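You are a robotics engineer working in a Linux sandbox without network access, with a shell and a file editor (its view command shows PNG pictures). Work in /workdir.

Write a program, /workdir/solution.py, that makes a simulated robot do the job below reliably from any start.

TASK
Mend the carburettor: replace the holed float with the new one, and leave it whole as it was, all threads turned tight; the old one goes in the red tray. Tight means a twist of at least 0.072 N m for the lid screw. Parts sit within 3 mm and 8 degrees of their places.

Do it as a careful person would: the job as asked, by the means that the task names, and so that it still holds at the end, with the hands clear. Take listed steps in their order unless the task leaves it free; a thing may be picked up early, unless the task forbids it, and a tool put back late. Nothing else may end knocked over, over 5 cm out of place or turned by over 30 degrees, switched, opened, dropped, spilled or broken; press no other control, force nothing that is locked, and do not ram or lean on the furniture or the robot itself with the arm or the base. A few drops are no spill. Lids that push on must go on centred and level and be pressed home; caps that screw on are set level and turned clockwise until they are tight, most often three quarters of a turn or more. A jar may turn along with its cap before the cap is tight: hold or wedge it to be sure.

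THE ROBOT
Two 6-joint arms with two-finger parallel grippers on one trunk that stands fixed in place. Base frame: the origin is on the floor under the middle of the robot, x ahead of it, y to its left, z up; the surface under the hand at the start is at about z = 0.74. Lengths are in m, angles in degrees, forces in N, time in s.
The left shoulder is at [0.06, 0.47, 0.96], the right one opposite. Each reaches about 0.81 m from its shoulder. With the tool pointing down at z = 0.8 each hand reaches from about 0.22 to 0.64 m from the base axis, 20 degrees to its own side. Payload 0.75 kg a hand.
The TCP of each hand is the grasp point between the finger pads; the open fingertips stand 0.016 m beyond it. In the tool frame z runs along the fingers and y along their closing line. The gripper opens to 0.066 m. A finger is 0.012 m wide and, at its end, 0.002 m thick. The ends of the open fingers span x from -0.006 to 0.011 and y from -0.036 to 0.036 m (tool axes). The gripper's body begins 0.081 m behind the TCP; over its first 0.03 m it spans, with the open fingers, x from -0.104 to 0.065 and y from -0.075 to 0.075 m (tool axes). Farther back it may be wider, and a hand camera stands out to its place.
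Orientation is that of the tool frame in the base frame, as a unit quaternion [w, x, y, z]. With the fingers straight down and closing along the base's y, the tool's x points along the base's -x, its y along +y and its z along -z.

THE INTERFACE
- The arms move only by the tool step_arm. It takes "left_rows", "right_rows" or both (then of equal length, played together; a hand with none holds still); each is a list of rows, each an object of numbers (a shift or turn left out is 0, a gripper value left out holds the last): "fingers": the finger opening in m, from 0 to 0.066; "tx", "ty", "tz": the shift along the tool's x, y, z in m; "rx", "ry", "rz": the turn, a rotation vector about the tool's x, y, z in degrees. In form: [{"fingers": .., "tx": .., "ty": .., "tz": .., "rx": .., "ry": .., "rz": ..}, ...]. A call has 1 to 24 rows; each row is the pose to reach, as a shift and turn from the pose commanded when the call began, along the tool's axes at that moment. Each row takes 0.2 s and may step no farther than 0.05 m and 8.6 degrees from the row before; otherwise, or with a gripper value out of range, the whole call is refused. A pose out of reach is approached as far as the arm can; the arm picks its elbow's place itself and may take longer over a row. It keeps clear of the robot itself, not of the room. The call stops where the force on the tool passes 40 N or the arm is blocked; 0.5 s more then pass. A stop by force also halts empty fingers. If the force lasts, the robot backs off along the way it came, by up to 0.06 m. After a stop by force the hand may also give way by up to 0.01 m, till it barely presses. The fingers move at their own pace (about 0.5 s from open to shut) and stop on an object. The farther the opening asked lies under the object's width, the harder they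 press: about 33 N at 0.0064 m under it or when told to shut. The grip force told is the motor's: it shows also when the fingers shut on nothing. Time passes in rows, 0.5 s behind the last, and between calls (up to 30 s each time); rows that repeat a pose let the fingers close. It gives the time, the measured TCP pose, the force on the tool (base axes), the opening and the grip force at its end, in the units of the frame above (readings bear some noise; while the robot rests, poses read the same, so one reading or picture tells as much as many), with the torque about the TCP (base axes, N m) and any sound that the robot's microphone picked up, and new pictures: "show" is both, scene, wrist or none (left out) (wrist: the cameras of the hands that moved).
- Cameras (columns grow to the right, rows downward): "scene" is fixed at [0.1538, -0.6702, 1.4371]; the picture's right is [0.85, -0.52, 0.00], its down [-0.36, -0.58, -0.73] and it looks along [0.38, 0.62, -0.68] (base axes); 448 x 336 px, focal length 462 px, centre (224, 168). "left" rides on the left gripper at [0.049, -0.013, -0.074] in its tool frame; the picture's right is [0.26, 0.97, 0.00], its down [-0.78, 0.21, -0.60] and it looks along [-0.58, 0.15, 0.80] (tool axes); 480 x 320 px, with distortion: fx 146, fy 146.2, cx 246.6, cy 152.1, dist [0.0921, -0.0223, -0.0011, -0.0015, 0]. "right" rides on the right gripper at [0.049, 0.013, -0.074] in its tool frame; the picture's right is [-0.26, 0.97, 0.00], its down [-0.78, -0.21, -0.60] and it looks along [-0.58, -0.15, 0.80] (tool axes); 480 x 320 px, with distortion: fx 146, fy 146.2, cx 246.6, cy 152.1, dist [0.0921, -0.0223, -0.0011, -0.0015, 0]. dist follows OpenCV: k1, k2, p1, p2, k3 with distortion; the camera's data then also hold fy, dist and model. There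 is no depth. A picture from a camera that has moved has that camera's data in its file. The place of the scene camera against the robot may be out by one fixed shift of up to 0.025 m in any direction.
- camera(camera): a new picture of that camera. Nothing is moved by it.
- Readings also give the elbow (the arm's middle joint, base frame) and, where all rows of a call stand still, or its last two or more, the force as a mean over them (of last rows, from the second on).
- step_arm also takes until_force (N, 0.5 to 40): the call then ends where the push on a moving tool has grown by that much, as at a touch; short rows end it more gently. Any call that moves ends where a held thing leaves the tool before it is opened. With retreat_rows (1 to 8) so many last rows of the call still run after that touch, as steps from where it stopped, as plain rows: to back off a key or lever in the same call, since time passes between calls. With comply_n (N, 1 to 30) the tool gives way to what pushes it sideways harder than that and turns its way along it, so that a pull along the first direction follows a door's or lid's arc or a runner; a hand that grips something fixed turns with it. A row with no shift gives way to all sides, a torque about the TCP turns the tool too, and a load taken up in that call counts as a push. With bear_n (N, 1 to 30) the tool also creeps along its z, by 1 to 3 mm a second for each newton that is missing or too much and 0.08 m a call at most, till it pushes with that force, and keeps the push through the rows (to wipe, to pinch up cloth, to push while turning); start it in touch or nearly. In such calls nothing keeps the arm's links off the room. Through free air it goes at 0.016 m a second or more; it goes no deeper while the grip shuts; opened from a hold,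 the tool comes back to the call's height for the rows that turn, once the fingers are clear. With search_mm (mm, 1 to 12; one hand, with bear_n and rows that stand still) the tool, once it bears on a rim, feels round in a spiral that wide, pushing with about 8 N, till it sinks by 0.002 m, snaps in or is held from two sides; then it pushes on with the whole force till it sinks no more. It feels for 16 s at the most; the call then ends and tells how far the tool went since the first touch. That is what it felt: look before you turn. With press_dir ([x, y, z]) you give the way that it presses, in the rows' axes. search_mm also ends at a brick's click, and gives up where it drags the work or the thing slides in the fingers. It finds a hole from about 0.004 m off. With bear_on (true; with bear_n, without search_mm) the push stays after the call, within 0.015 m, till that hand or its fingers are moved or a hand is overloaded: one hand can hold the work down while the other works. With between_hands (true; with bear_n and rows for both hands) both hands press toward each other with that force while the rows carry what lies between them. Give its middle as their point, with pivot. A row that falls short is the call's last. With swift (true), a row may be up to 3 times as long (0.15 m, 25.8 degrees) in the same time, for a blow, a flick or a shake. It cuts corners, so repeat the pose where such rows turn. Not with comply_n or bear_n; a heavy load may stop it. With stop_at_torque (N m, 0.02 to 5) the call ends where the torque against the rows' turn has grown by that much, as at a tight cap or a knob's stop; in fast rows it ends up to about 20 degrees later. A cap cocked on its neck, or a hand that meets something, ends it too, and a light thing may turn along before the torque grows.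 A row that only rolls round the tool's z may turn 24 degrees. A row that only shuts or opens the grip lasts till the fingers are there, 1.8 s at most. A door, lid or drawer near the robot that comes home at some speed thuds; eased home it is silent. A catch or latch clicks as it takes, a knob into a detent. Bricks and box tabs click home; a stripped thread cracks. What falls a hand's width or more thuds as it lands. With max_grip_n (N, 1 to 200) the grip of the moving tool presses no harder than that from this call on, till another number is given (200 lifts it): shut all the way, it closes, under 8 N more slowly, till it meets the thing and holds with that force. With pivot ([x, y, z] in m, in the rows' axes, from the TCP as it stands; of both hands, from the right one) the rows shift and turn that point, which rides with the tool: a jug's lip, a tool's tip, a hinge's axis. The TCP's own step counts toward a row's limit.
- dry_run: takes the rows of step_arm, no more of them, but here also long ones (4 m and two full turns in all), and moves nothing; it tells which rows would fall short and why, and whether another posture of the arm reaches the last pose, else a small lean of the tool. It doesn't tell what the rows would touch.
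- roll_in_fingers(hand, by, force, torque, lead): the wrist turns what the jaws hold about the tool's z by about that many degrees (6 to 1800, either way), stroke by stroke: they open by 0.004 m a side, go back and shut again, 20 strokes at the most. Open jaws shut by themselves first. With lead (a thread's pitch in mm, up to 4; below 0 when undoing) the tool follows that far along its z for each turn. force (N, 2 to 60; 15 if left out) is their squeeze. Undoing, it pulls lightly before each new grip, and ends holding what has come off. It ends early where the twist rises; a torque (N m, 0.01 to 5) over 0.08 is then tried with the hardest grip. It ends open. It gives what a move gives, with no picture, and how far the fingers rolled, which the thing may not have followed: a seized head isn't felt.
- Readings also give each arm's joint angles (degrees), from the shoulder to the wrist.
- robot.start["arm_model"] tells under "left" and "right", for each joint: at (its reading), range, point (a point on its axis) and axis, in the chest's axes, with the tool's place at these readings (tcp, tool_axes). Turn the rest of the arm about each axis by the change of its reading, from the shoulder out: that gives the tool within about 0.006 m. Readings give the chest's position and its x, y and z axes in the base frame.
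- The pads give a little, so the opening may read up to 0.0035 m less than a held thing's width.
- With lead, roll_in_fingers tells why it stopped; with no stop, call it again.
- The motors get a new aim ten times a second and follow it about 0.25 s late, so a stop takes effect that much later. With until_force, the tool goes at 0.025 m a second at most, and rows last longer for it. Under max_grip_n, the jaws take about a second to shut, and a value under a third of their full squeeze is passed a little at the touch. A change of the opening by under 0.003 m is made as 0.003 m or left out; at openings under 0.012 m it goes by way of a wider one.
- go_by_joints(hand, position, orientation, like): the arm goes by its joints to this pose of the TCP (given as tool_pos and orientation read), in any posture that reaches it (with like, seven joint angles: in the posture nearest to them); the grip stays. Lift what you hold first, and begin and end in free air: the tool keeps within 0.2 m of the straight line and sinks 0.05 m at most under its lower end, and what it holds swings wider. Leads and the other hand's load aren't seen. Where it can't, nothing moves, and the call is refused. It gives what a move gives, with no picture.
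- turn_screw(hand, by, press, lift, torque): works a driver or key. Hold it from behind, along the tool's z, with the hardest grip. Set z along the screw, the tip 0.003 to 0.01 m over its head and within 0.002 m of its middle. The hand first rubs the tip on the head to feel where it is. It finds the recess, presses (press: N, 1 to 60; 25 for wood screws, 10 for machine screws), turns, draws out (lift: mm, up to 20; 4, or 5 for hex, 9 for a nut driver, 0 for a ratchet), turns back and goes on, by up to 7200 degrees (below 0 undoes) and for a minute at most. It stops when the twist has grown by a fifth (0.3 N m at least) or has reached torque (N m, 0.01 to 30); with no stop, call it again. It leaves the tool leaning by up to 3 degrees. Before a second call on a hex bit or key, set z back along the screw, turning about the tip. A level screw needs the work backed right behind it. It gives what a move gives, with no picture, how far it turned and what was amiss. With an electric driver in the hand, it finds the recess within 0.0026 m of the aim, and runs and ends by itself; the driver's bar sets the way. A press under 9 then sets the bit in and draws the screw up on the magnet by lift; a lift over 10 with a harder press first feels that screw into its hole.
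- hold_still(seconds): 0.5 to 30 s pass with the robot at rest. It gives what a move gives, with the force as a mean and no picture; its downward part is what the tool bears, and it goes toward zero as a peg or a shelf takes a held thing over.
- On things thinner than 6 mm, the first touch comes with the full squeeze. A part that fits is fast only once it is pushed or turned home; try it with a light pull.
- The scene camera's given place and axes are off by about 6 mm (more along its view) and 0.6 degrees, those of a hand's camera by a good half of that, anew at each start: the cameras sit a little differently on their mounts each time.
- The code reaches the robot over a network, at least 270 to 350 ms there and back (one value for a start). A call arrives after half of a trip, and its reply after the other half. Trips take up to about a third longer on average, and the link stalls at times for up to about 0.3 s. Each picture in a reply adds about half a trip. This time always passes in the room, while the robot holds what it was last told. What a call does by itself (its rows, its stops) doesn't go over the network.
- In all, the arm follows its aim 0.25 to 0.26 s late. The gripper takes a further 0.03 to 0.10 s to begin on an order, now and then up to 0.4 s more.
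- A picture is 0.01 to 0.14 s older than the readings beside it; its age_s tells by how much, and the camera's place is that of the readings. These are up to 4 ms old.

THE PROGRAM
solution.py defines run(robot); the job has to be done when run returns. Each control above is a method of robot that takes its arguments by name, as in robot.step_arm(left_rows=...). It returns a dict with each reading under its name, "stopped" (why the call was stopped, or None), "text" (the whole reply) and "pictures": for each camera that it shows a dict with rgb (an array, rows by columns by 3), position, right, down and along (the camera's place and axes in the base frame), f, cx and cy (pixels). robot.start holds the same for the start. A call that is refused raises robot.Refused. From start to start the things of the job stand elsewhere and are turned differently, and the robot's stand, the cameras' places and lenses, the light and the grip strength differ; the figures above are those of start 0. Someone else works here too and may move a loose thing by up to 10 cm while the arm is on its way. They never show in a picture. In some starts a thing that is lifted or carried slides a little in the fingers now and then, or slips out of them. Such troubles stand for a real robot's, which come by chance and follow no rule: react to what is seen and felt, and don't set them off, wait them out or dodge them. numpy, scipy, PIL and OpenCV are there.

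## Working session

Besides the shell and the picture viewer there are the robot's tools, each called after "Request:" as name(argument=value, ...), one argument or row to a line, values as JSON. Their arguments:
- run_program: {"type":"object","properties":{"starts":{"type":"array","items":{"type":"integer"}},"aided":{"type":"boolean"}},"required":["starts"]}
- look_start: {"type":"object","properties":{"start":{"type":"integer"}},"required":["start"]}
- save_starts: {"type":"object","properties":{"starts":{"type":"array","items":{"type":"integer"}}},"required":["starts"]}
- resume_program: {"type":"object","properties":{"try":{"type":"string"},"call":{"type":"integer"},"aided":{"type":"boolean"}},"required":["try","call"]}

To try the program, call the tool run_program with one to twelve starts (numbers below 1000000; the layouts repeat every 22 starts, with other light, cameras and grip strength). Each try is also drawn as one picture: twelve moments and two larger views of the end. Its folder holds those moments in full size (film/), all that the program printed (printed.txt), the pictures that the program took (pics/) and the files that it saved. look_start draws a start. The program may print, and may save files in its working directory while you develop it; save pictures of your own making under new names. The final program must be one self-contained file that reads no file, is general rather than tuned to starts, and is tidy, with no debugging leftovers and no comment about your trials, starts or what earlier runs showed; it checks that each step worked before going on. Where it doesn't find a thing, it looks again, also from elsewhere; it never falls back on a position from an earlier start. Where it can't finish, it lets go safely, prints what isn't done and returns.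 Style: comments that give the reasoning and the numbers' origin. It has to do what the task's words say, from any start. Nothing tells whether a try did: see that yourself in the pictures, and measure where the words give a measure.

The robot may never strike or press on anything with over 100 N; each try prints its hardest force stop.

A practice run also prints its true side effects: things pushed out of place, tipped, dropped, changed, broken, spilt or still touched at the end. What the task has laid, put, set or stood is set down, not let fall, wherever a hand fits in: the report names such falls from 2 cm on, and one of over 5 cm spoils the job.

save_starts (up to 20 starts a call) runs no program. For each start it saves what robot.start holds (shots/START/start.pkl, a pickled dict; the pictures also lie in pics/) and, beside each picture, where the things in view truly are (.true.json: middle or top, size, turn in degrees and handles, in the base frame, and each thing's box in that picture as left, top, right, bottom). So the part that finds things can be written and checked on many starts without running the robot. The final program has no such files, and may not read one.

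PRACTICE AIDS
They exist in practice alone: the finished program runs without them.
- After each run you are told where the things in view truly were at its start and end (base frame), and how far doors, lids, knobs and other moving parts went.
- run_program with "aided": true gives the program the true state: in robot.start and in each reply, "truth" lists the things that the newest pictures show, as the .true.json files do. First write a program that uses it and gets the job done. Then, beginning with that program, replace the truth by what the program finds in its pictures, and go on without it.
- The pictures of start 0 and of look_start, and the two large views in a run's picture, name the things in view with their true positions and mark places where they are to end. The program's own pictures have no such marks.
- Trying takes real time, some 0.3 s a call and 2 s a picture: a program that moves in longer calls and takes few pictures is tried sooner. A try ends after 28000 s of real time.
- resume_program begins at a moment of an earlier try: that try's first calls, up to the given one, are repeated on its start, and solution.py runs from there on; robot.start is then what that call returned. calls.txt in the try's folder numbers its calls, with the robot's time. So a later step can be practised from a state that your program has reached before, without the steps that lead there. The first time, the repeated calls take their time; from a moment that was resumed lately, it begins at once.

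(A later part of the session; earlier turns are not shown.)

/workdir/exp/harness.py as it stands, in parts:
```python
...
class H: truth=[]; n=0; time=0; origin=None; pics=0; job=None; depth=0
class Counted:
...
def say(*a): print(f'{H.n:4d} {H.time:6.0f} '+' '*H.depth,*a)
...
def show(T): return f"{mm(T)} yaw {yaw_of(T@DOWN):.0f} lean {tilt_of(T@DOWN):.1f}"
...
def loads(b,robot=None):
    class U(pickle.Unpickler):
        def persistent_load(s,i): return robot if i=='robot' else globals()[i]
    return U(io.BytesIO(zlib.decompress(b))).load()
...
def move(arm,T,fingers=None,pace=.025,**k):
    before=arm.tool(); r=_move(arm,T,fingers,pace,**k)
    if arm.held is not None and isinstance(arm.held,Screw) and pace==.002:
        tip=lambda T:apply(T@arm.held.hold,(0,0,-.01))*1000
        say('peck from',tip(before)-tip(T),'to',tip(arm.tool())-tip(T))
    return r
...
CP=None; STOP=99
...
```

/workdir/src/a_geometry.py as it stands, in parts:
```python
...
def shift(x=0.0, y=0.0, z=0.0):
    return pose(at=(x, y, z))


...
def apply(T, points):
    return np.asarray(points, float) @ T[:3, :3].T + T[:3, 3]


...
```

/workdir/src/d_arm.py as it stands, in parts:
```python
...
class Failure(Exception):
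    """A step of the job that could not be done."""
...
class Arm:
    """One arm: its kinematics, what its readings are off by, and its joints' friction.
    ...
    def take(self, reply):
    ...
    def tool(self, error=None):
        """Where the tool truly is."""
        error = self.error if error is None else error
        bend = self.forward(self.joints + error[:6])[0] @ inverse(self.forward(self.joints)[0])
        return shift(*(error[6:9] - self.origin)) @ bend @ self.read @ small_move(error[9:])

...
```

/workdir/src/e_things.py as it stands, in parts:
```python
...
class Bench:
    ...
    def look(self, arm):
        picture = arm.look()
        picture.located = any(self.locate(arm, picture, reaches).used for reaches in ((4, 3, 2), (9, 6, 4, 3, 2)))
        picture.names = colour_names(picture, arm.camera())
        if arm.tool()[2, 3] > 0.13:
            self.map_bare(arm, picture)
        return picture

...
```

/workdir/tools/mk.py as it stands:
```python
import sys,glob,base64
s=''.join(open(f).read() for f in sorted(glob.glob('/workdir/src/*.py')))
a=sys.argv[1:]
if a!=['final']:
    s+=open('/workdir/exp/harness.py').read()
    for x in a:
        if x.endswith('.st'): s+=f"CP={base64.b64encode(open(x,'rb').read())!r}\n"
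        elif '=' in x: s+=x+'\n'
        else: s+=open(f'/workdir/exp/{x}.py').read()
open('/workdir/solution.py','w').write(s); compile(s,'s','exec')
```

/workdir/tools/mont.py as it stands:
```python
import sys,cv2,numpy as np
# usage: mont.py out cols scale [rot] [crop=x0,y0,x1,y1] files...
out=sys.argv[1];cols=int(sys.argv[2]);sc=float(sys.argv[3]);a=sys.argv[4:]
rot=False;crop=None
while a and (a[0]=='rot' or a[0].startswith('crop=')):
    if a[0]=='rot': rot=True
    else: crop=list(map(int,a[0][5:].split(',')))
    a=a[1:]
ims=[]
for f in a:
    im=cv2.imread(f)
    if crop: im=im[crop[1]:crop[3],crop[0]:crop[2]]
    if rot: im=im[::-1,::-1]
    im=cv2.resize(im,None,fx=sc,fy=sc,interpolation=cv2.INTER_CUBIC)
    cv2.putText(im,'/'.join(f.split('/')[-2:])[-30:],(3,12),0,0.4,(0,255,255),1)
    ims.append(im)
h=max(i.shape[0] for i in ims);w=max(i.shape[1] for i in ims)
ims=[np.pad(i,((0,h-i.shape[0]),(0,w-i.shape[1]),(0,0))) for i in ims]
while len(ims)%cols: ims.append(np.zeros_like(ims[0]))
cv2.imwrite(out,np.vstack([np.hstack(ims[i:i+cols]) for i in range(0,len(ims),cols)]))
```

```bash
cd /workdir && cat > exp/vdrive.py <<'E'
_drive=Arm.drive
def drive(arm,path,leads,fingers=None,slack=0.0,**o):
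    j0=arm.joints.copy(); l0=arm.lead.copy(); T0=arm.tool()
    r=_drive(arm,path,leads,fingers,slack,**o)
    with np.printoptions(precision=2):
        say('drv',len(path),'chg',np.array(path[-1]),'lead',np.array(leads[-1]),'gone',arm.joints-j0,'L',arm.lead,'pad',apply(arm.tool(),(.003,0,.014))*1000,'F',np.array(r[arm.hand+'_ft_force']).round(0),arm.opening)
    if H.n>LAST: raise Failure('enough')
    return r
Arm.drive=drive
E
python tools/mk.py runs/040_start0/cp02_23.st vdrive LAST=112
```

```text
(no output)
```

Request:
resume_program(
  try="040_start0",
  call=23,
  aided=true,
)

```text
start 0: the program crashed; ended at 191 s after 91 calls; force stops 0; side effects: none; picture: runs/041_start0/film.png
truly, at the start (base frame, m): new float middle [0.333, -0.094, 0.766], turned -22.0 degrees; float chamber lid middle [0.433, -0.14, 0.821], turned -90.0 degrees; lid screw middle [0.433, -0.171, 0.806], turned -90.0 degrees; red tray top [0.479, 0.005, 0.744], turned -81.0 degrees; red tray middle [0.479, 0.005, 0.751], turned 99.0 degrees; cross screwdriver middle [0.312, -0.281, 0.755], turned 67.0 degrees; screw block middle [0.494, -0.257, 0.746], turned -110.0 degrees; carburettor leaflet middle [0.652, -0.156, 0.873], turned -89.0 degrees; finned head middle [0.348, -0.5, 0.755], turned -90.0 degrees; new barrel middle [0.506, -0.515, 0.778], turned -90.0 degrees
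truly, at the end (base frame, m): new float middle [0.333, -0.094, 0.766], turned -22.0 degrees; float chamber lid middle [0.433, -0.14, 0.821], turned -90.0 degrees; lid screw middle [0.433, -0.171, 0.809], turned 136.0 degrees; red tray top [0.479, 0.005, 0.744], turned -81.0 degrees; screw block middle [0.494, -0.257, 0.746], turned -110.0 degrees; cross screwdriver middle [0.312, -0.281, 0.755], turned 67.0 degrees; red tray middle [0.479, 0.005, 0.751], turned 99.0 degrees; carburettor leaflet middle [0.652, -0.156, 0.873], turned -89.0 degrees; new barrel middle [0.506, -0.515, 0.778], turned -90.0 degrees
4 0.32 0.12] lead [0.   0.68 0.   0.09 0.12 0.05] gone [0.  0.  0.  0.  0.4 0.1] L [-0.04  0.68  0.01  0.1   0.05  0.05] pad [  0.47 -30.85  75.18] F [ 0. -0.  2.] 0.0138
 113    188  FAILED Failure('enough')
s)
  File "solution.py", line 1413, in take_out
    self.wind(arm, screw, 1, count)
    ~~~~~~~~~^^^^^^^^^^^^^^^^^^^^^^
  File "solution.py", line 1572, in w
    try: return g(s,*a,**k)
                ~^^^^^^^^^^
  File "solution.py", line 1343, in wind
    self.regrip(arm, screw, sense)
    ~~~~~~~~~~~^^^^^^^^^^^^^^^^^^^
  File "solution.py", line 1338, in regrip
    arm.settle(target, 1.1 * MM, 0.4 * MM + 0.2 * screw.lift)
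    ~~~~~~~~~~^^^^^^^^^^^^^^^^^^^^^^^^^^^^^^^^^^^^^^^^^^^^^^^
  File "solution.py", line 1616, in settle
    n=H.n; r=_settle(arm,T,*a,**k)
             ~~~~~~~^^^^^^^^^^^^^^
  File "solution.py", line 765, in settle
    self.drive([change * 0.3, change], [lead] * 2)
    ~~~~~~~~~~^^^^^^^^^^^^^^^^^^^^^^^^^^^^^^^^^^^^
  File "solution.py", line 1652, in drive
    if H.n>LAST: raise Failure('enough')
                 ^^^^^^^^^^^^^^^^^^^^^^^
<run_path>.Failure: enough

 113    188  > free_hand
 114    190   drv 7 chg [-0.   -1.77 -1.02  0.    2.79 -0.01] lead [-0.01 -0.68 -0.52  0.01  0.12 -0.01] gone [ 0.1 -1.7 -1.1  0.   3.2  0.2] L [-0.02 -0.68 -0.26 -0.06 -0.12 -0.05] pad [ -0.57 -31.24  94.76] F [-0. -0. -4.] 0.0138
Traceback (most recent call last):
  File "solution.py", line 1644, in run
    job.free_hand(); job.park(job.arm)
    ~~~~~~~~~~~~~^^
  File "solution.py", line 1572, in w
    try: return g(s,*a,**k)
                ~^^^^^^^^^^
  File "solution.py", line 1111, in free_hand
    arm.move(arm.within_reach(shift(z=0.02) @ arm.tool()), pace=0.006)
    ~~~~~~~~^^^^^^^^^^^^^^^^^^^^^^^^^^^^^^^^^^^^^^^^^^^^^^^^^^^^^^^^^^
  File "solution.py", line 1622, in move
    before=arm.tool(); r=_move(arm,T,fingers,pace,**k)
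                         ~~~~~^^^^^^^^^^^^^^^^^^^^^^^^
  File "solution.py", line 732, in move
    return self.drive(path, np.vstack([leads[:1], leads]), fingers, **options)
           ~~~~~~~~~~^^^^^^^^^^^^^^^^^^^^^^^^^^^^^^^^^^^^^^^^^^^^^^^^^^^^^^^^^
  File "solution.py", line 1652, in drive
    if H.n>LAST: raise Failure('enough')
                 ^^^^^^^^^^^^^^^^^^^^^^^
<run_path>.Failure: enough
```

```bash
cd /workdir && cut -c1-250 runs/041_start0/printed.txt | sed -n 1,110p | sed -e 's/  */ /g'
```

```text
 23 0 ===== 2 take the right screw out
 24 41 drv 9 chg [-14.37 15.37 -17.83 0.86 2.75 -51.59] lead [-0.33 0.68 -0.52 0.1 0.12 -0.05] gone [-14.3 15.4 -17.9 1.2 3. -51.3] L [-0.33 0.51 -0.31 -0.1 -0.12 -0.05] pad [ -1.15 -30.52 150.55] F [-7. -3. -1.] 0.0141
 25 43 drv 5 chg [-0. 3.36 4.07 -0.31 -7.8 -0.29] lead [-0.02 0.68 0.52 -0.1 -0.12 -0.05] gone [-0.1 3.6 3.8 -0.2 -7.7 -0.6] L [ 0.02 0.56 0.52 -0.1 -0.12 0.05] pad [ 0.15 -31.19 101.17] F [0. 2. 1.] 0.0141
 26 43 look r [ 0.3 -27.2 115.2] yaw 90 lean 0.2 100/101 True corr [0.2 1. 0. ] 0.2
 27 46 drv 6 chg [ 0.01 1.08 1.11 -0.17 -2.21 0.43] lead [ 0.05 0.68 0.52 -0.1 -0.12 0.05] gone [ 0. 1. 1.3 0. -2.3 0. ] L [ 0.08 0.67 0.48 -0.1 -0.1 0.05] pad [ -0.4 -30.96 86.38] F [1. 1. 2.] 0.0141
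 28 46 look r [ -0.4 -27.9 100.3] yaw 90 lean 0.2 99/101 True corr [-0. 0. -0.1] 0.1
 28 46 lift None expected 0.0 right screw est [ 0. -31. 66.3] y0 t0 ERR [0. 0. 0.3] true y-90 t0
 30 50 drv 8 chg [-0.11 0.21 -0.47 -0.17 0.31 30.24] lead [-0.33 0.68 -0.52 -0.1 0.12 0.05] gone [-0.1 0.5 -0.7 -0.3 0.6 30.3] L [-0.33 0.36 -0.17 0.1 -0.12 0.05] pad [ 0.77 -31.8 85.65] F [-5. -4. 0.] 0.0141
 31 50 look r [ 2.1 -28.7 99.3] yaw 60 lean 0.3 121/121 True corr [-0.1 0.4 -0.3] 0.2
 31 50 lift -1.1 expected 0.0 right screw est [ 0. -31. 65.2] y0 t0 ERR [ 0. 0. -0.8] true y-90 t0
 31 50 > wind right right screw 1 3
 32 52 drv 3 chg [ 0. 0. 0. -0. 0.02 14.01] lead [-0.33 0.36 -0.17 -0. 0.04 0.05] gone [ 0. 0. -0.1 -0.1 0.2 13.8] L [-0.28 0.25 -0.02 -0.03 -0.22 0.38] pad [ 0.08 -31.51 85.14] F [-7. -5. 1.] 0.0141
 33 53 drv 2 chg [ 0. 0. 0.7 -0.03 -1.15 0.29] lead [ 0. 0. 0.52 -0.08 -0.12 0.05] gone [ 0. 0. 0.7 -0.1 -1.2 0.2] L [-0.03 0.13 0.42 0.05 0.08 0.05] pad [ 0.65 -31.45 82.49] F [4. 3. 2.] 0.0141
 34 56 drv 6 chg [-0.06 0.86 0.3 0.37 -1.01 -0.05] lead [-0.33 0.68 0.52 0.1 -0.12 -0.05] gone [ 0. 1.1 0.2 0.1 -1. 0. ] L [-0.33 0.45 0.52 0.1 -0.12 -0.05] pad [ 0.27 -31.74 72.16] F [0. 0. 2.] 0.0141
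 35 57 drv 2 chg [ 0. -0.05 0. 0.19 -0.04 -0.14] lead [ 0. -0.68 0. 0.1 -0.11 -0.05] gone [0. 0. 0. 0.2 0.1 0. ] L [-0.02 -0.68 0.09 0.08 -0.12 -0.05] pad [ -0.57 -31.29 71.93] F [-0. 0. -2.] 0.0141
 36 58 drv 2 chg [ 0. -0.08 0. -0.02 -0.09 -0.14] lead [ 0. -0.68 0. -0.04 -0.12 -0.05] gone [ 0. 0. -0.1 0. 0.1 0. ] L [ 0.01 -0.68 0.14 -0.1 -0.12 -0.05] pad [ -0.38 -30.79 72.57] F [-4. -2. -2.] 0.0141
 37 64 drv 24 chg [ 0. 0. 0. 0.62 0.8 -88.29] lead [ 0.01 -0.68 0.14 -0.02 0.12 -0.05] gone [ -0.1 0. -0.1 0.8 0.9 -88. ] L [ 0.05 -0.59 0.1 -0.12 0.05 -0.24] pad [ -0.27 -31.46 73.2 ] F [-2. 0. -0.] 0.0074
 38 66 drv 7 chg [ 0. 0. 0. -0.68 -0.98 87.87] lead [ 0.05 -0.59 0.1 -0.1 -0.12 0.05] gone [ 0. -0.1 0. -0.5 -0.9 87.3] L [ 0.05 -0.54 0.06 -0.29 -0.17 0.58] pad [ -0.56 -30.64 73.48] F [-1. -1. -1.] 0.0147
 39 67 drv 2 chg [ 0. 0. 0.11 -0.18 -0.22 0.44] lead [ 0. 0. 0.52 -0.1 -0.12 0.05] gone [0. 0. 0. 0. 0. 0.] L [ 0.01 0.03 0.52 -0.1 -0.12 0.05] pad [ -0.56 -30.76 73.67] F [-2. -2. 2.] 0.0147
 40 68 drv 2 chg [ 0. 0. 0.15 -0.16 -0.29 0.43] lead [ 0. 0. 0.52 -0.1 -0.12 0.05] gone [ 0.1 -0.1 0.2 -0.2 -0.2 0.3] L [-0.02 0.11 0.45 -0.1 -0.1 0.05] pad [ -0.46 -30.75 73.51] F [2. 2. 5.] 0.0147
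 41 70 drv 2 chg [ 0. 0.07 0. -0.13 -0.08 0.2 ] lead [ 0. 0.68 0. -0.1 -0.12 0.05] gone [ 0. 0. 0. 0. -0.1 0. ] L [-0.05 0.68 -0.02 -0.07 -0.11 0.05] pad [ -0.2 -30.69 73.52] F [-4. -2. 9.] 0.0147
 42 71 drv 2 chg [ 0. 0.07 0. -0.1 -0.03 0.27] lead [ 0. 0.68 0. -0.1 -0.09 0.05] gone [0. 0. 0. 0. 0. 0.] L [ 0. 0.68 0. -0.1 -0.12 0.05] pad [ -0.2 -30.69 73.52] F [-8. -6. 9.] 0.0147
 43 72 drv 2 chg [ 0. 0.07 0. -0.1 -0.03 0.27] lead [ 0. 0.68 0. -0.1 -0.09 0.05] gone [ 0.1 0. 0. -0.3 0. 0.8] L [-0.08 0.68 0.09 0.02 -0.12 -0.05] pad [ -0.29 -30.85 73.54] F [-6. -5. 10.] 0.0147
 44 74 drv 2 chg [ 0. 0. 0.13 -0.08 -0.23 -0.18] lead [ 0. 0. 0.52 -0.1 -0.12 -0.05] gone [ 0.1 0. 0. -0.3 0. 0. ] L [-0.1 0.03 0.52 0.1 -0.12 -0.05] pad [ -0.31 -30.93 73.57] F [-0. -0. 8.] 0.0147
 45 75 drv 2 chg [-0.22 0. 0.09 0.46 -0.23 -0.46] lead [-0.33 0. 0.52 0.1 -0.12 -0.05] gone [ 0. -0.1 0.2 0.1 -0.2 0. ] L [-0.33 0.08 0.45 0.1 -0.12 -0.05] pad [ -0.36 -30.8 73.5 ] F [-0. -0. 8.] 0.0147
 46 76 drv 2 chg [-0.21 0.05 0. 0.41 -0.09 -0.44] lead [-0.33 0.68 0. 0.1 -0.12 -0.05] gone [-0.2 0. 0. 0.5 0. -0.5] L [-0.33 0.68 -0.03 0. -0.12 0.05] pad [ -0.28 -30.67 73.54] F [-5. -3. 8.] 0.0147
 47 77 drv 2 chg [ 0. 0.07 0. -0.11 -0.04 0.1 ] lead [ 0. 0.68 0. -0.1 -0.11 0.05] gone [ 0. 0. 0. 0. 0. -0.1] L [-0.03 0.65 0.15 -0.1 -0.12 0.05] pad [ -0.29 -30.71 73.45] F [-9. -6. 8.] 0.0147
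 48 78 drv 2 chg [ 0. 0.06 0. -0.11 -0.04 0.18] lead [ 0. 0.68 0. -0.1 -0.12 0.05] gone [ 0. 0. 0. 0. 0. -0.1] L [ 0.04 0.68 -0.04 -0.1 -0.11 0.05] pad [ -0.3 -30.68 73.44] F [-10. -8. 7.] 0.0147
 48 78 unsettled 10 [ 0. -0.4 0.7] [-0. 0. 0.2]
 49 84 drv 24 chg [ 0. 0. 0. 0.6 0.84 -88.28] lead [ 0.04 0.68 -0.04 -0.02 0.12 -0.05] gone [ 0. 0.2 -0.2 0.6 1.1 -87.8] L [-0.02 0.53 0.25 0.03 -0.27 -0.64] pad [ -0.27 -30.9 73.54] F [-8. -5. 10.] 0.0074
 50 87 drv 7 chg [ 0. 0. 0. -0.81 -0.88 88.03] lead [-0.02 0.53 0.25 -0.1 -0.12 0.05] gone [-0.2 0.1 -0.1 -1.2 -1.3 87.9] L [0.18 0.44 0.16 0.3 0.56 0.2 ] pad [ 3.21 -32.11 72.34] F [-6. -5. 6.] 0.0144
 51 88 drv 2 chg [ 0. -0.05 0. 0.72 0.38 -0.19] lead [ 0. -0.68 0. 0.1 0.12 -0.05] gone [0. 0. 0. 0.2 0. 0.1] L [ 0.06 -0.68 0.22 0.1 0.12 -0.05] pad [ 3.07 -31.97 72.26] F [-5. -4. 1.] 0.0144
 52 89 drv 2 chg [ 0. -0.06 0. 0.67 0.38 -0.37] lead [ 0. -0.68 0. 0.1 0.12 -0.05] gone [-0.3 0. 0. 0.7 0. -0.1] L [ 0.22 -0.68 -0.1 0.1 0.12 -0.05] pad [ 2.98 -31.78 72.27] F [-3. -2. -2.] 0.0141
 53 90 drv 2 chg [ 0.29 -0.03 0. -0.1 0.43 -0.04] lead [ 0.33 -0.57 0. -0.1 0.12 -0.05] gone [ 0. 0. 0. 0. 0. -0.3] L [ 0.33 -0.57 -0.07 -0.1 0.12 0.05] pad [ 2.98 -31.86 72.16] F [ 1. 0. -2.] 0.0141
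 54 91 drv 2 chg [ 0.33 -0.04 0. -0.19 0.43 0.24] lead [ 0.33 -0.68 0. -0.1 0.12 0.05] gone [0.4 0. 0. 0. 0.7 0. ] L [ 0.29 -0.68 0.04 -0.1 -0.12 0.05] pad [ -0.92 -31.33 72.04] F [-0. -2. -2.] 0.0144
 55 93 drv 2 chg [ 0. -0.08 0. -0.07 -0.15 0.17] lead [ 0. -0.68 0. -0.1 -0.12 0.05] gone [ 0. 0. 0. -0.1 0. 0. ] L [ 0.01 -0.68 -0.04 -0.1 -0.12 0.05] pad [ -0.61 -31.34 72.13] F [ 3. 3. -1.] 0.0144
 56 94 drv 2 chg [ 0. -0.07 0. -0.03 -0.11 0.15] lead [ 0. -0.68 0. -0.07 -0.12 0.05] gone [0. 0. 0. 0. 0. 0.] L [ 0. -0.68 0. -0.09 -0.12 0.05] pad [ -0.61 -31.34 72.13] F [ 2. 2. -1.] 0.0144
 57 95 drv 2 chg [ 0. -0.07 0. -0.03 -0.11 0.15] lead [ 0. -0.68 0. -0.07 -0.12 0.05] gone [ 0. 0. 0. -0.1 0. 0.5] L [-0.03 -0.68 0.13 -0.03 -0.12 -0.05] pad [ -0.77 -31.47 72.13] F [ 1. -0. -2.] 0.0144
 58 96 drv 2 chg [ 0. -0.08 0. -0.02 -0.15 -0.13] lead [ 0. -0.68 0. -0.05 -0.12 -0.05] gone [0. 0. 0. 0. 0. 0.] L [ 0.02 -0.68 -0.09 -0.1 -0.08 -0.05] pad [ -0.65 -31.24 72.14] F [-0. -1. -3.] 0.0144
 59 98 drv 2 chg [ 0. -0.07 0. -0.05 -0.1 -0.13] lead [ 0. -0.68 0. -0.1 -0.12 -0.05] gone [0. 0. 0. 0. 0. 0.] L [-0.02 -0.68 0.14 -0.07 -0.12 -0.05] pad [ -0.67 -31.37 72.14] F [-1. -1. -3.] 0.0144
 60 99 drv 2 chg [ 0. -0.07 0. -0.02 -0.12 -0.13] lead [ 0. -0.68 0. -0.06 -0.12 -0.05] gone [ 0. 0. 0. 0. -0.1 -0.4] L [ 0. -0.61 -0.23 -0.1 0.12 0.05] pad [ -0.49 -31.17 72.24] F [ 2. 3. -3.] 0.0144
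 60 99 unsettled 10 [-0.4 -0.2 -0.7] [ 0.1 -0.3 0.2]
 61 105 drv 24 chg [ 0. 0. 0. 0.68 0.72 -88.31] lead [ 0. -0.61 -0.23 -0.01 0.11 -0.05] gone [ 0. 0. 0.1 0.6 0.7 -87.8] L [-0.06 -0.56 -0.28 0.13 0. -0.71] pad [ -0.46 -31.37 72.56] F [-1. -2. 1.] 0.0077
 61 105 > wind right right screw 1 15
 62 107 drv 7 chg [ 0. 0. 0. -0.73 -1. 87.98] lead [-0.06 -0.56 -0.28 -0.1 -0.12 0.05] gone [ 0.1 -0.3 -0.1 -0.7 -1.1 87.9] L [-0.04 -0.34 -0.16 -0.18 0.05 0.28] pad [ 1.4 -29.68 74.86] F [-4. -2. -0.] 0.0138
 63 108 drv 2 chg [ 0. 0. 0.32 -0.07 -0.1 0.2 ] lead [ 0. 0. 0.52 -0.1 -0.12 0.05] gone [-0.1 -0.1 0.3 0. -0.4 0. ] L [-0.03 0.09 0.52 -0.1 -0.02 0.05] pad [ 1.3 -29.75 74.86] F [1. 2. 3.] 0.0138
 64 110 drv 2 chg [ 0. 0.18 0. -0.05 0.28 0.16] lead [ 0. 0.68 0. -0.1 0.12 0.05] gone [0. 0. 0. 0. 0.1 0. ] L [ 0. 0.68 -0.12 -0.1 0.12 0.05] pad [ 1.41 -29.83 74.94] F [-2. -2. 6.] 0.0138
 65 111 drv 2 chg [ 0. 0.19 0. -0.02 0.28 0.14] lead [ 0. 0.68 0. -0.05 0.12 0.05] gone [0. 0. 0. 0. 0. 0.4] L [-0.02 0.68 0.02 0.04 0.12 -0.05] pad [ 1.41 -30.06 75.03] F [ 0. -1. 5.] 0.0138
 66 112 drv 2 chg [ 0. 0.19 0. 0.02 0.25 -0.16] lead [ 0. 0.68 0. 0.06 0.12 -0.05] gone [ 0. 0.1 0. -0.2 0.1 0.1] L [ 0.03 0.68 0.1 0.1 0.12 -0.05] pad [ 1.2 -30.7 74.18] F [-0. -1. 3.] 0.0134
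 67 113 drv 2 chg [ 0. 0.11 0. 0.12 0.16 -0.29] lead [ 0. 0.68 0. 0.1 0.12 -0.05] gone [ 0. 0. 0. 0. 0. -0.1] L [-0.01 0.68 -0.1 0.1 0.12 -0.05] pad [ 1. -30.78 73.87] F [-2. -3. 3.] 0.0134
 68 114 drv 2 chg [ 0. 0.09 0. 0.11 0.14 -0.12] lead [ 0. 0.68 0. 0.1 0.12 -0.05] gone [0. 0. 0. 0. 0. 0.] L [ 0. 0.68 -0. 0.1 0.12 -0.05] pad [ 1. -30.77 73.78] F [-1. -2. 4.] 0.0134
 69 116 drv 2 chg [ 0. 0.08 0. 0.11 0.15 -0.12] lead [ 0. 0.68 0. 0.1 0.12 -0.05] gone [ 0. 0.2 -0.1 0.3 0.6 -0.5] L [ 0.02 0.52 0.1 -0.08 -0.12 0.05] pad [ -1.22 -31.58 72.25] F [-4. -3. 3.] 0.0138
 70 117 drv 2 chg [ 0. -0.07 0. -0.08 -0.23 0.16] lead [ 0. -0.68 0. -0.1 -0.12 0.05] gone [ 0. 0. 0. 0. 0. -0.1] L [-0.02 -0.68 -0.05 -0.1 -0.12 0.05] pad [ -1.42 -31.57 72.16] F [-1. -0. -1.] 0.0138
 71 118 drv 2 chg [ 0. -0.08 0. -0.11 -0.26 0.18] lead [ 0. -0.68 0. -0.1 -0.12 0.05] gone [ 0. 0. 0. -0.1 -0.2 0. ] L [ 0.01 -0.68 0.08 -0.1 -0.12 0.05] pad [ -0.34 -31.22 72.26] F [ 2. 2. -0.] 0.0138
 72 119 drv 2 chg [ 0. -0.07 0. -0. -0.05 0.25] lead [ 0. -0.68 0. -0.01 -0.12 0.05] gone [0.1 0. 0. 0. 0. 0.1] L [-0. -0.68 0.13 -0.06 -0.12 0.05] pad [ -0.5 -31.11 72.2 ] F [ 1. 1. -1.] 0.0134
 72 119 unsettled 10 [-0.3 -0.3 -0.8] [ 0. -0.3 0.2]
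 73 122 drv 7 chg [ 0. 0. 0. 0.67 0.73 -88.31] lead [-0. -0.68 0.13 -0.01 0.12 -0.05] gone [ -0.2 0. 0. 0.8 0.8 -87.6] L [ 0.08 -0.6 -0.01 -0.05 0.22 -0.74] pad [ 0.17 -31.61 72.31] F [1. 1. 1.] 0.0077
 74 124 drv 7 chg [ 0. 0. 0. -0.56 -0.91 87.64] lead [ 0.08 -0.6 -0.01 -0.1 -0.12 0.05] gone [ 0.1 -0.1 0.2 -0.5 -1.1 87.6] L [ 0.06 -0.5 -0.14 -0.23 0.01 0.08] pad [ -0.46 -30.55 72.53] F [2. 2. 1.] 0.0141
 75 125 drv 2 chg [ 0. 0. -0.09 -0.14 0.14 0.05] lead [ 0. 0. -0.52 -0.1 0.12 0.05] gone [0. 0. 0. 0. 0. 0.1] L [ 0. 0.01 -0.52 -0.1 0.12 -0.01] pad [ -0.46 -30.56 72.63] F [-2. -1. 3.] 0.0141
 76 128 drv 7 chg [ 0. 0. 0. 0.54 0.83 -88.25] lead [ 0. 0.01 -0.52 -0.06 0.12 -0.05] gone [ 0. 0.1 -0.3 0.5 1.2 -87.6] L [ 0.04 -0.09 -0.36 0.05 -0.13 -0.68] pad [ 0.23 -31.58 72.52] F [-5. -5. 0.] 0.0077
 77 130 drv 7 chg [ 0. 0. 0. -0.55 -0.89 87.54] lead [ 0.04 -0.09 -0.36 -0.1 -0.12 0.05] gone [ 0. 0. -0.2 -0.5 -0.6 87.5] L [-0.02 -0.1 -0.1 -0.19 -0.5 0.12] pad [ -0.36 -30.33 73.71] F [-3. -3. 3.] 0.0141
 78 133 drv 7 chg [ 0. 0. 0. 0.5 0.89 -88.23] lead [-0.02 -0.1 -0.1 -0.07 0.12 -0.05] gone [ 0. 0. -0.1 0.4 1.1 -87.2] L [-0.09 -0.1 -0.03 0.05 -0.04 -1.05] pad [ -0.26 -31. 74.07] F [-3. -3. 1.] 0.0074
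 79 135 drv 7 chg [ 0. 0. 0. -0.78 -0.89 87.53] lead [-0.09 -0.1 -0.03 -0.1 -0.12 0.05] gone [ 0.1 0. 0. -0.7 -1. 87.7] L [-0.08 -0.08 -0.02 -0.19 0.06 -0.06] pad [ 0.41 -30.28 74.21] F [-2. -2. -1.] 0.0144
 80 136 drv 2 chg [ 0. 0. 0.16 -0.09 -0.09 -0.08] lead [ 0. 0. 0.52 -0.1 -0.12 -0.05] gone [ 0. 0. 0. -0.1 -0.1 0. ] L [-0.04 0.01 0.52 -0.03 -0.12 -0.05] pad [ 0.64 -30.32 74.2 ] F [3. 2. 2.] 0.0144
 81 138 drv 2 chg [ 0. 0. 0.16 -0.04 -0.06 -0.19] lead [ 0. 0. 0.52 -0.1 -0.12 -0.05] gone [ 0. -0.1 0.2 0. -0.2 0. ] L [ 0.02 0.07 0.52 -0.1 0.04 -0.05] pad [ 0.67 -30.19 74.13] F [4. 2. 5.] 0.0144
 82 139 drv 2 chg [ 0. 0. 0.15 -0.05 -0.02 -0.19] lead [ 0. 0. 0.52 -0.1 -0.05 -0.05] gone [ 0. 0. 0. 0. 0. -0.1] L [ 0.03 0.02 0.52 -0.1 -0.03 -0.01] pad [ 0.78 -30.4 74.11] F [ 0. -0. 1.] 0.0144
 83 140 drv 2 chg [ 0. 0. 0.14 -0. -0.02 -0.05] lead [ 0. 0. 0.52 -0.01 -0.06 -0.05] gone [ 0. 0. 0.1 -0.1 -0.2 0. ] L [-0.01 -0.07 0.52 0.1 -0.09 -0.05] pad [ 1. -30.67 73.7 ] F [4. 3. 4.] 0.0144
 84 142 drv 7 chg [ 0. 0. 0. 0.85 1.11 -88.39] lead [-0.01 -0.07 0.52 0.06 0.12 -0.05] gone [ 0.1 -0.2 0.3 0.7 0.9 -88.4] L [-0.12 0.16 0.17 0.17 0.4 0.04] pad [ -0.76 -30.9 74.03] F [2. 2. 4.] 0.0074
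 85 144 drv 7 chg [ 0. 0. 0. -0.91 -0.99 88.58] lead [-0.12 0.16 0.17 -0.1 -0.12 0.05] gone [ 0. 0. 0. -1.1 -1.4 87.8] L [-0.08 0.23 0.12 0.05 0.25 0.79] pad [ 1.52 -30.9 74.33] F [2. 2. 1.] 0.0144
 86 146 drv 2 chg [0. 0.09 0. 0.21 0.2 0.53] lead [0. 0.68 0. 0.1 0.12 0.05] gone [-0.1 0.1 0.2 0.1 0.1 0.2] L [-0.05 0.66 -0.18 0.1 0.12 0.05] pad [ -0.04 -31.61 72.7 ] F [-1. -2. 1.] 0.0144
 87 147 drv 2 chg [ 0. 0. -0.11 0.12 0.09 0.45] lead [ 0. 0. -0.52 0.1 0.12 0.05] gone [ 0.1 0. -0.1 0.1 0.1 0.3] L [ 0.03 -0.02 -0.52 0.05 0.12 0.05] pad [ -0.64 -31.57 72.23] F [-1. -2. -1.] 0.0144
 88 148 drv 2 chg [ 0. 0. -0.19 0.04 0.13 0.09] lead [ 0. 0. -0.52 0.1 0.12 0.05] gone [ 0. 0.1 -0.1 0. 0.1 0.3] L [-0.02 -0.03 -0.52 0.1 0.12 -0.05] pad [ -0.54 -31.32 72.54] F [-5. -4. -1.] 0.0144
 89 149 drv 2 chg [ 0. 0. -0.14 0.01 0.1 -0.1 ] lead [ 0. 0. -0.52 0.01 0.12 -0.05] gone [ 0. 0. -0.1 0. 0.2 0. ] L [ 0.01 -0.07 -0.35 0.01 -0.03 -0.05] pad [ 0.15 -30.84 73.45] F [-4. -4. -1.] 0.0144
 90 152 drv 7 chg [ 0. 0. 0. 0.73 0.9 -88.34] lead [ 0.01 -0.07 -0.35 0.02 0.12 -0.05] gone [ -0.1 0. -0.1 0.9 0.9 -87.6] L [ 0.07 -0.06 -0.33 -0.14 0.05 -0.69] pad [ -0.07 -31.1 73.64] F [-2. -2. 2.] 0.008
 91 154 drv 7 chg [ 0. 0. 0. -0.73 -0.87 87.47] lead [ 0.07 -0.06 -0.33 -0.1 -0.12 0.05] gone [ 0.1 0. -0.2 -0.6 -0.6 87.2] L [-0.07 -0.04 -0.17 -0.1 -0.28 0.24] pad [ -0.44 -29.76 74.54] F [-3. -2. 2.] 0.0141
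 92 156 drv 2 chg [-0.19 0. 0.15 0.16 -0.17 0.02] lead [-0.33 0. 0.52 0.1 -0.12 0.03] gone [-0.1 -0.1 0.1 0.2 0. 0.1] L [-0.33 0.04 0.52 -0.02 -0.12 0.03] pad [ -0.65 -29.95 74.6 ] F [1. 2. 1.] 0.0138
 93 157 drv 2 chg [ 0. 0. 0.19 -0.32 -0.26 0.21] lead [ 0. 0. 0.52 -0.1 -0.12 0.05] gone [ 0. 0. 0. -0.1 -0.1 0. ] L [ 0.05 0.01 0.52 -0.1 -0.12 0.05] pad [ -0.03 -30.17 74.57] F [3. 2. 1.] 0.0138
 94 158 drv 2 chg [ 0. 0. 0.19 -0.18 -0.19 0.15] lead [ 0. 0. 0.52 -0.1 -0.12 0.05] gone [ 0. 0. 0.1 -0.1 -0.2 0. ] L [-0.04 0.07 0.41 -0.1 -0.02 0.05] pad [ -0.3 -30.7 73.83] F [3. 2. 1.] 0.0138
 95 160 drv 7 chg [ 0. 0. 0. 0.61 0.84 -88.28] lead [-0.04 0.07 0.41 -0.03 0.12 -0.05] gone [ 0.1 -0.1 0.4 0.3 0.4 -87.6] L [-0.07 0.09 0.18 0.24 0.41 -0.64] pad [ 0.1 -31.71 72.88] F [3. 3. 3.] 0.0077
 96 163 drv 7 chg [ 0. 0. 0. -0.56 -0.94 87.89] lead [-0.07 0.09 0.18 -0.1 -0.12 0.05] gone [-0.2 0. 0.2 -0.9 -1. 87.7] L [ 0.1 0.06 0.06 0.28 -0.07 0.18] pad [ 1.25 -33.51 72.1 ] F [1. 0. 2.] 0.0138
 97 164 drv 2 chg [ 0. 0. -0.25 0.69 0.24 -0.22] lead [ 0. 0. -0.52 0.1 0.12 -0.05] gone [-0.1 0. 0. 0.4 -0.2 0.2] L [ 0.09 0.02 -0.52 0.1 0.12 -0.05] pad [ 1.55 -32.9 72. ] F [-2. -2. -0.] 0.0134
 98 165 drv 2 chg [ 0. 0. -0.27 0.64 0.4 -0.58] lead [ 0. 0. -0.52 0.1 0.12 -0.05] gone [ 0. 0. -0.1 0.5 0.1 -0.5] L [-0.03 0.05 -0.52 0.1 0.12 -0.05] pad [ -0.03 -31.45 72.24] F [-2. -2. -1.] 0.0138
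 99 166 drv 2 chg [ 0. 0. -0.22 0.11 0.29 -0.09] lead [ 0. 0. -0.52 0.1 0.12 -0.05] gone [0. 0.1 0. 0.1 0.3 0. ] L [-0.01 -0.02 -0.52 0.1 0.11 -0.05] pad [ -0.7 -31.6 72.54] F [-2. -2. -1.] 0.0138
 100 168 drv 2 chg [ 0. 0. -0.17 0.02 0.09 -0.13] lead [ 0. 0. -0.52 0.06 0.12 -0.05] gone [ 0. 0. -0.4 0.1 0.4 0. ] L [ 0.04 -0.04 -0.29 -0.1 -0.12 -0.03] pad [ -0.25 -30.92 74.06] F [-3. -3. -1.] 0.0138
 101 170 drv 7 chg [ 0. 0. 0. 0.67 0.81 -88.31] lead [ 0.04 -0.04 -0.29 -0.01 0.12 -0.05] gone [ -0.1 0. -0.2 0.9 1.2 -88.3] L [ 0.16 -0.08 -0.06 -0.21 -0.27 -0.2 ] pad [ 0.1 -31.35 74.77] F [-3. -3. 1.] 0.0074
 102 172 drv 7 chg [ 0. 0. 0. -0.62 -0.89 87.84] lead [ 0.16 -0.08 -0.06 -0.1 -0.12 0.05] gone [ 0. 0. -0.2 -0.4 -0.8 87.3] L [ 0.1 -0.07 0.15 -0.26 -0.19 0.51] pad [ 0.21 -29.5 75.9 ] F [ 2. 1. -1.] 0.0144
 103 174 drv 2 chg [ 0. 0. 0.38 -0.31 -0.36 0.51] lead [ 0. 0. 0.52 -0.1 -0.12 0.05] gone [ 0. 0. 0. -0.1 0. 0.1] L [-0. -0. 0.52 -0.1 -0.12 0.05] pad [ 0.3 -29.93 75.76] F [2. 1. 0.] 0.0144
 104 175 drv 2 chg [ 0. 0. 0.36 -0.22 -0.37 0.47] lead [ 0. 0. 0.52 -0.1 -0.12 0.05] gone [ 0. -0.1 0.3 -0.1 -0.2 0.3] L [ 0.05 0.03 0.52 -0.1 -0.12 0.05] pad [ -0.36 -30.81 74.84] F [4. 3. 0.] 0.0144
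 105 176 drv 2 chg [ 0.17 0.13 0. -0.54 -0.08 0.55] lead [ 0.33 0.68 0. -0.1 -0.12 0.05] gone [ 0.1 0.2 0. -0.6 -0.3 0.6] L [ 0.33 0.68 -0.19 0.01 0.12 0.05] pad [ 0.78 -31.29 73.38] F [-3. -4. 3.] 0.0144
 106 178 drv 7 chg [ 0. 0. 0. 0.95 0.97 -88.43] lead [ 0.33 0.68 -0.19 0.1 0.12 -0.05] gone [ 0.1 0. 0. 0.7 1.1 -87.7] L [ 0.23 0.5 0.05 0.29 -0.22 -0.89] pad [ -0.39 -30.96 73. ] F [-2. -2. 7.] 0.008
 107 181 drv 7 chg [ 0. 0. 0. -0.82 -0.92 87.77] lead [ 0.23 0.5 0.05 -0.1 -0.12 0.05] gone [ 0.2 0.1 0. -0.7 -0.8 87.6] L [ 0.02 0.51 -0.11 -0.09 -0.16 0.16] pad [ -1.9 -30.39 72.33] F [-3. -3. 3.] 0.0141
 108 182 drv 2 chg [ 0. -0.14 0. -0.37 -0.13 0.4 ] lead [ 0. -0.68 0. -0.1 -0.12 0.05] gone [ 0. 0. 0. -0.4 -0.1 0.7] L [-0.02 -0.68 -0.04 -0.04 -0.12 -0.05] pad [ -1.02 -31.17 72.14] F [ 4. 4. -2.] 0.0141
 109 183 drv 2 chg [-0.16 -0.17 0. 0.31 -0.11 -0.46] lead [-0.33 -0.68 0. 0.1 -0.12 -0.05] gone [0. 0. 0. 0. 0. 0.] L [-0.33 -0.68 0. 0.1 -0.12 -0.05] pad [ -1.02 -31.17 72.14] F [ 0. 1. -3.] 0.0141
 110 185 drv 2 chg [-0.16 -0.17 0. 0.31 -0.11 -0.46] lead [-0.33 -0.68 0. 0.1 -0.12 -0.05] gone [-0.1 0. 0. 0.3 -0.1 -0.6] L [-0.33 -0.68 0. 0.07 -0.12 0.05] pad [ -0.52 -31.04 72.5 ] F [ 4. 4. -2.] 0.0141
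 111 186 drv 2 chg [ 0. -0.12 0. -0.05 -0.02 0.14] lead [ 0. -0.68 0. -0.1 -0.05 0.05] gone [ 0. -0.3 0. 0. -0.2 0. ] L [-0. -0.5 -0.02 -0.1 0.12 0.05] pad [ 0.83 -29.68 74.99] F [ 3. 3. -3.] 0.0138
 112 187 drv 2 chg [ 0. 0.12 0. -0.12 0.25 0.19] lead [ 0. 0.68 0. -0.1 0.12 0.05] gone [-0.1 0. 0. -0.1 -0.2 0. ] L [ 0.06 0.68 0.02 -0.1 0.12 0.05] pad [ 1.59 -29.94 75.22] F [2. 1. 1.] 0.0138
 113 188 drv 2 chg [0. 0.14 0. 0.04 0.32 0.12] lead [0. 0.68 0. 0.09 0.12 0.05] gone [0. 0. 0. 0. 0.4 0.1] L [-0.04 0.68 0.01 0.1 0.05 0.05] pad [ 0.47 -30.85 75.18] F [ 0. -0. 2.] 0.0138
 113 188 FAILED Failure('enough')
s)
 File "solution.py", line 1413, in take_out
 self.wind(arm, screw, 1, count)
 ~~~~~~~~~^^^^^^^^^^^^^^^^^^^^^^
 File "solution.py", line 1572, in w
 try: return g(s,*a,**k)
 ~^^^^^^^^^^
 File "solution.py", line 1343, in wind
 self.regrip(arm, screw, sense)
 ~~~~~~~~~~~^^^^^^^^^^^^^^^^^^^
 File "solution.py", line 1338, in regrip
 arm.settle(target, 1.1 * MM, 0.4 * MM + 0.2 * screw.lift)
```

```bash
cd /workdir && cat > exp/peek.py <<'E'
def run(robot):
    robot=Counted(robot)
    job,k0,H.n,H.origin=loads(base64.b64decode(CP),robot)
    arm=job.arms[0]; arm.take(robot.start); b=job.bench
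    print(robot.start['text'][:900])
    say('pad',apply(arm.tool(),(.003,0,.014))*1000,show(arm.tool()))
    b.look(arm)
    say('pad',apply(arm.tool(),(.003,0,.014))*1000,show(arm.tool()))
    for i in range(3):
        r=robot.hold_still(seconds=.5); arm.take(r)
        say('pad',apply(arm.tool(),(.003,0,.014))*1000,arm.joints,r['right_ft_force'],arm.opening)
E
python tools/mk.py runs/040_start0/cp02_23.st peek
```

```text
(no output)
```

Request:
resume_program(
  try="040_start0",
  call=81,
  aided=true,
)

```text
start 0: the program ran to its end; ended at 138 s after 4 calls; force stops 0; side effects: cb screw1 is still touched; picture: runs/042_start0/film.png
truly, at the start (base frame, m): new float middle [0.333, -0.094, 0.766], turned -22.0 degrees; float chamber lid middle [0.433, -0.14, 0.821], turned -90.0 degrees; lid screw middle [0.433, -0.171, 0.806], turned -90.0 degrees; red tray top [0.479, 0.005, 0.744], turned -81.0 degrees; red tray middle [0.479, 0.005, 0.751], turned 99.0 degrees; cross screwdriver middle [0.312, -0.281, 0.755], turned 67.0 degrees; screw block middle [0.494, -0.257, 0.746], turned -110.0 degrees; carburettor leaflet middle [0.652, -0.156, 0.873], turned -89.0 degrees; finned head middle [0.348, -0.5, 0.755], turned -90.0 degrees; new barrel middle [0.506, -0.515, 0.778], turned -90.0 degrees
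truly, at the end (base frame, m): new float middle [0.333, -0.094, 0.766], turned -22.0 degrees; float chamber lid middle [0.433, -0.14, 0.821], turned -90.0 degrees; lid screw middle [0.433, -0.171, 0.807], turned -129.0 degrees; screw block middle [0.494, -0.257, 0.746], turned -110.0 degrees; cross screwdriver middle [0.312, -0.281, 0.755], turned 67.0 degrees; carburettor leaflet middle [0.652, -0.156, 0.873], turned -89.0 degrees; red tray middle [0.479, 0.005, 0.751], turned 99.0 degrees; new barrel middle [0.506, -0.515, 0.778], turned -90.0 degrees
time: 133.0
left_tool_pos: [0.2474, 0.3802, 1.0]
left_orientation: [0.002, -0.003, 1.0, -0.008]
left_ft_force: [1.8, -1.7, 1.3]
left_wrist_torque: [0.0, -0.01, 0.12]
left_gripper_width: 0.0659
left_grasp_force: 0.0
left_joint angles: [24.9, -28.2, 0.0, 128.3, 0.8, 79.4, 25.1]
left_elbow: [-0.021, 0.508, 1.2519]
right_tool_pos: [0.4486, -0.1817, 0.826]
right_orientation: [-0.006, -0.384, 0.922, -0.051]
right_ft_force: [9.2, -15.1, 1.5]
right_wrist_torque: [0.0, -0.31, 0.02]
right_gripper_width: 0.0115
right_grasp_force: 0.0
right_joint angles: [38.8, 36.6, 0.0, 81.3, -6.0, 64.5, -3.8]
right_elbow: [0.2369, -0.328, 1.165]
right joints allow a turn about the tool's z of: [180.0, -170.0]
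chest position: [0.0003, -0.0003, 0.96]
chest axes: [[1.0, 0.0, -0.0003], [0.0, 1.0, 0.0002], [0.0003, -0.0002, 1.0]]
  23      0  pad [  9.3 -42.1  73.9] [ 11.4 -39.8  87.8] yaw 45 lean 0.6
  24      0  look r [ 11.5 -37.5  87.7] yaw 45 lean 0.4 123/124 True corr [ 0.1  2.4 -0.2] 0.2
  24      0  pad [  9.4 -39.7  73.7] [ 11.5 -37.5  87.7] yaw 45 lean 0.4
  25    135  pad [  9.4 -39.7  73.7] [38.8 36.6 81.3 -6.  64.6 -3.8] [8.7, -15.3, 1.2] 0.0112
  26    136  pad [  9.4 -39.8  73.7] [38.8 36.6 81.3 -6.  64.6 -3.8] [7.5, -15.1, 1.2] 0.0112
  27    138  pad [  9.4 -39.8  73.7] [38.8 36.6 81.3 -6.  64.6 -3.8] [7.2, -15.0, 0.6] 0.0112
```

```bash
cd /workdir && ls runs/042_start0; python tools/mont.py view/a.png 1 2 runs/042_start0/p0024.png
```

```text
calls.txt
film
film.png
p0024.png
p0024.st
pics
printed.txt
solution.py
```

View /workdir/view/a.png

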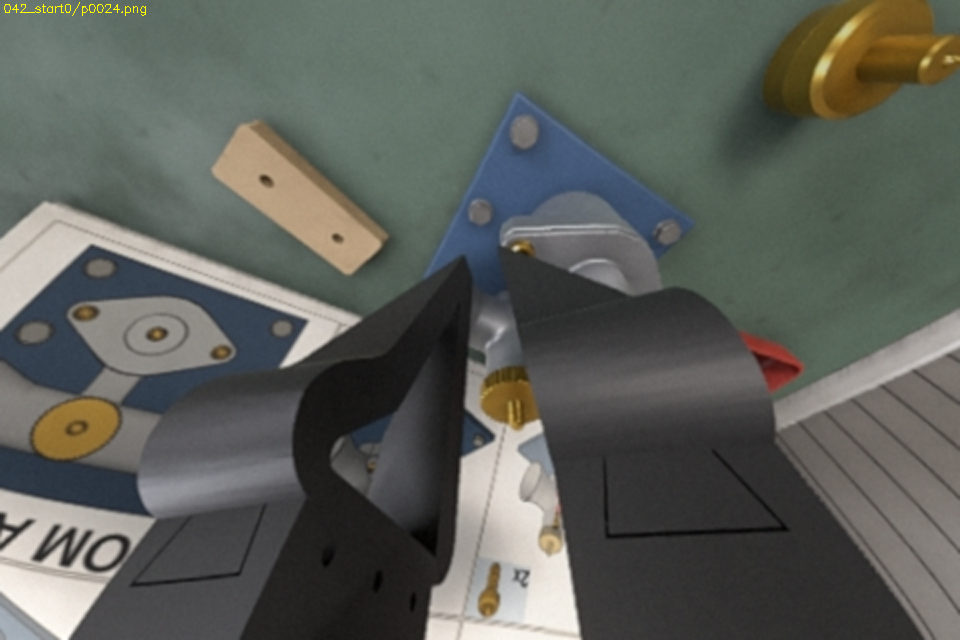

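```bash
cd /workdir && cat > exp/peek.py <<'E'
def run(robot):
    robot=Counted(robot)
    job,k0,H.n,H.origin=loads(base64.b64decode(CP),robot)
    arm=job.arms[0]; arm.take(robot.start); b=job.bench
    r=robot.start
    say('pad',apply(arm.tool(),(.003,0,.014))*1000,arm.joints,r['right_ft_force'],arm.opening)
    b.look(arm)
    say('pad',apply(arm.tool(),(.003,0,.014))*1000,show(arm.tool()))
    arm.move(shift(z=.1)@arm.tool()); 
    arm.move(shift(z=.1)@arm.tool()); 
E
python tools/mk.py runs/040_start0/cp02_23.st peek
```

```text
(no output)
```

Request:
resume_program(
  try="040_start0",
  call=75,
  aided=true,
)

```text
start 0: the program ran to its end; ended at 131 s after 3 calls; force stops 0; side effects: none; picture: runs/043_start0/film.png
truly, at the start (base frame, m): new float middle [0.333, -0.094, 0.766], turned -22.0 degrees; float chamber lid middle [0.433, -0.14, 0.821], turned -90.0 degrees; lid screw middle [0.433, -0.171, 0.806], turned -90.0 degrees; red tray top [0.479, 0.005, 0.744], turned -81.0 degrees; red tray middle [0.479, 0.005, 0.751], turned 99.0 degrees; cross screwdriver middle [0.312, -0.281, 0.755], turned 67.0 degrees; screw block middle [0.494, -0.257, 0.746], turned -110.0 degrees; carburettor leaflet middle [0.652, -0.156, 0.873], turned -89.0 degrees; finned head middle [0.348, -0.5, 0.755], turned -90.0 degrees; new barrel middle [0.506, -0.515, 0.778], turned -90.0 degrees
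truly, at the end (base frame, m): new float middle [0.333, -0.094, 0.766], turned -22.0 degrees; float chamber lid middle [0.433, -0.14, 0.821], turned -90.0 degrees; lid screw middle [0.433, -0.171, 0.807], turned -104.0 degrees; red tray top [0.479, 0.005, 0.744], turned -81.0 degrees; carburettor leaflet middle [0.652, -0.156, 0.873], turned -89.0 degrees; screw block middle [0.494, -0.257, 0.746], turned -110.0 degrees; cross screwdriver middle [0.312, -0.281, 0.755], turned 67.0 degrees; red tray middle [0.479, 0.005, 0.751], turned 99.0 degrees; new barrel middle [0.506, -0.515, 0.778], turned -90.0 degrees
  23      0  pad [ 13.5 -39.1  72.9] [38.6 36.3 82.2 -5.5 62.1 -4.2] [0.3, -2.1, -1.7] 0.0134
  24      0  look r [ 15.6 -35.9  86.7] yaw 45 lean 2.0 148/148 True corr [ 0.4  1.4 -0.3] 0.1
  24      0  pad [ 13.8 -37.8  72.7] [ 15.6 -35.9  86.7] yaw 45 lean 2.0
```

Request:
resume_program(
  try="040_start0",
  call=74,
  aided=true,
)

```text
start 0: the program ran to its end; ended at 129 s after 3 calls; force stops 0; side effects: none; picture: runs/044_start0/film.png
truly, at the start (base frame, m): new float middle [0.333, -0.094, 0.766], turned -22.0 degrees; float chamber lid middle [0.433, -0.14, 0.821], turned -90.0 degrees; lid screw middle [0.433, -0.171, 0.806], turned -90.0 degrees; red tray top [0.479, 0.005, 0.744], turned -81.0 degrees; red tray middle [0.479, 0.005, 0.751], turned 99.0 degrees; cross screwdriver middle [0.312, -0.281, 0.755], turned 67.0 degrees; screw block middle [0.494, -0.257, 0.746], turned -110.0 degrees; carburettor leaflet middle [0.652, -0.156, 0.873], turned -89.0 degrees; finned head middle [0.348, -0.5, 0.755], turned -90.0 degrees; new barrel middle [0.506, -0.515, 0.778], turned -90.0 degrees
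truly, at the end (base frame, m): new float middle [0.333, -0.094, 0.766], turned -22.0 degrees; float chamber lid middle [0.433, -0.14, 0.821], turned -90.0 degrees; lid screw middle [0.433, -0.171, 0.807], turned -113.0 degrees; red tray top [0.479, 0.005, 0.744], turned -81.0 degrees; screw block middle [0.494, -0.257, 0.746], turned -110.0 degrees; carburettor leaflet middle [0.652, -0.156, 0.873], turned -89.0 degrees; cross screwdriver middle [0.312, -0.281, 0.755], turned 67.0 degrees; red tray middle [0.479, 0.005, 0.751], turned 99.0 degrees; new barrel middle [0.506, -0.515, 0.778], turned -90.0 degrees
  23      0  pad [ -0.4 -32.   72.3] [ 40.1  36.3  82.2  -4.4  64.6 -91.2] [-5.6, -0.8, 2.3] 0.0077
  24      0  look r [ -2.2 -29.   86.2] yaw 133 lean 1.2 127/130 True corr [-0.   0.9 -0.2] 0.2
  24      0  pad [ -0.5 -31.1  72.2] [ -2.2 -29.   86.2] yaw 133 lean 1.2
  25    126  !! None stopped in row 5 (right hand): the held thing left the tool; the commanded pose is now the measured one
```

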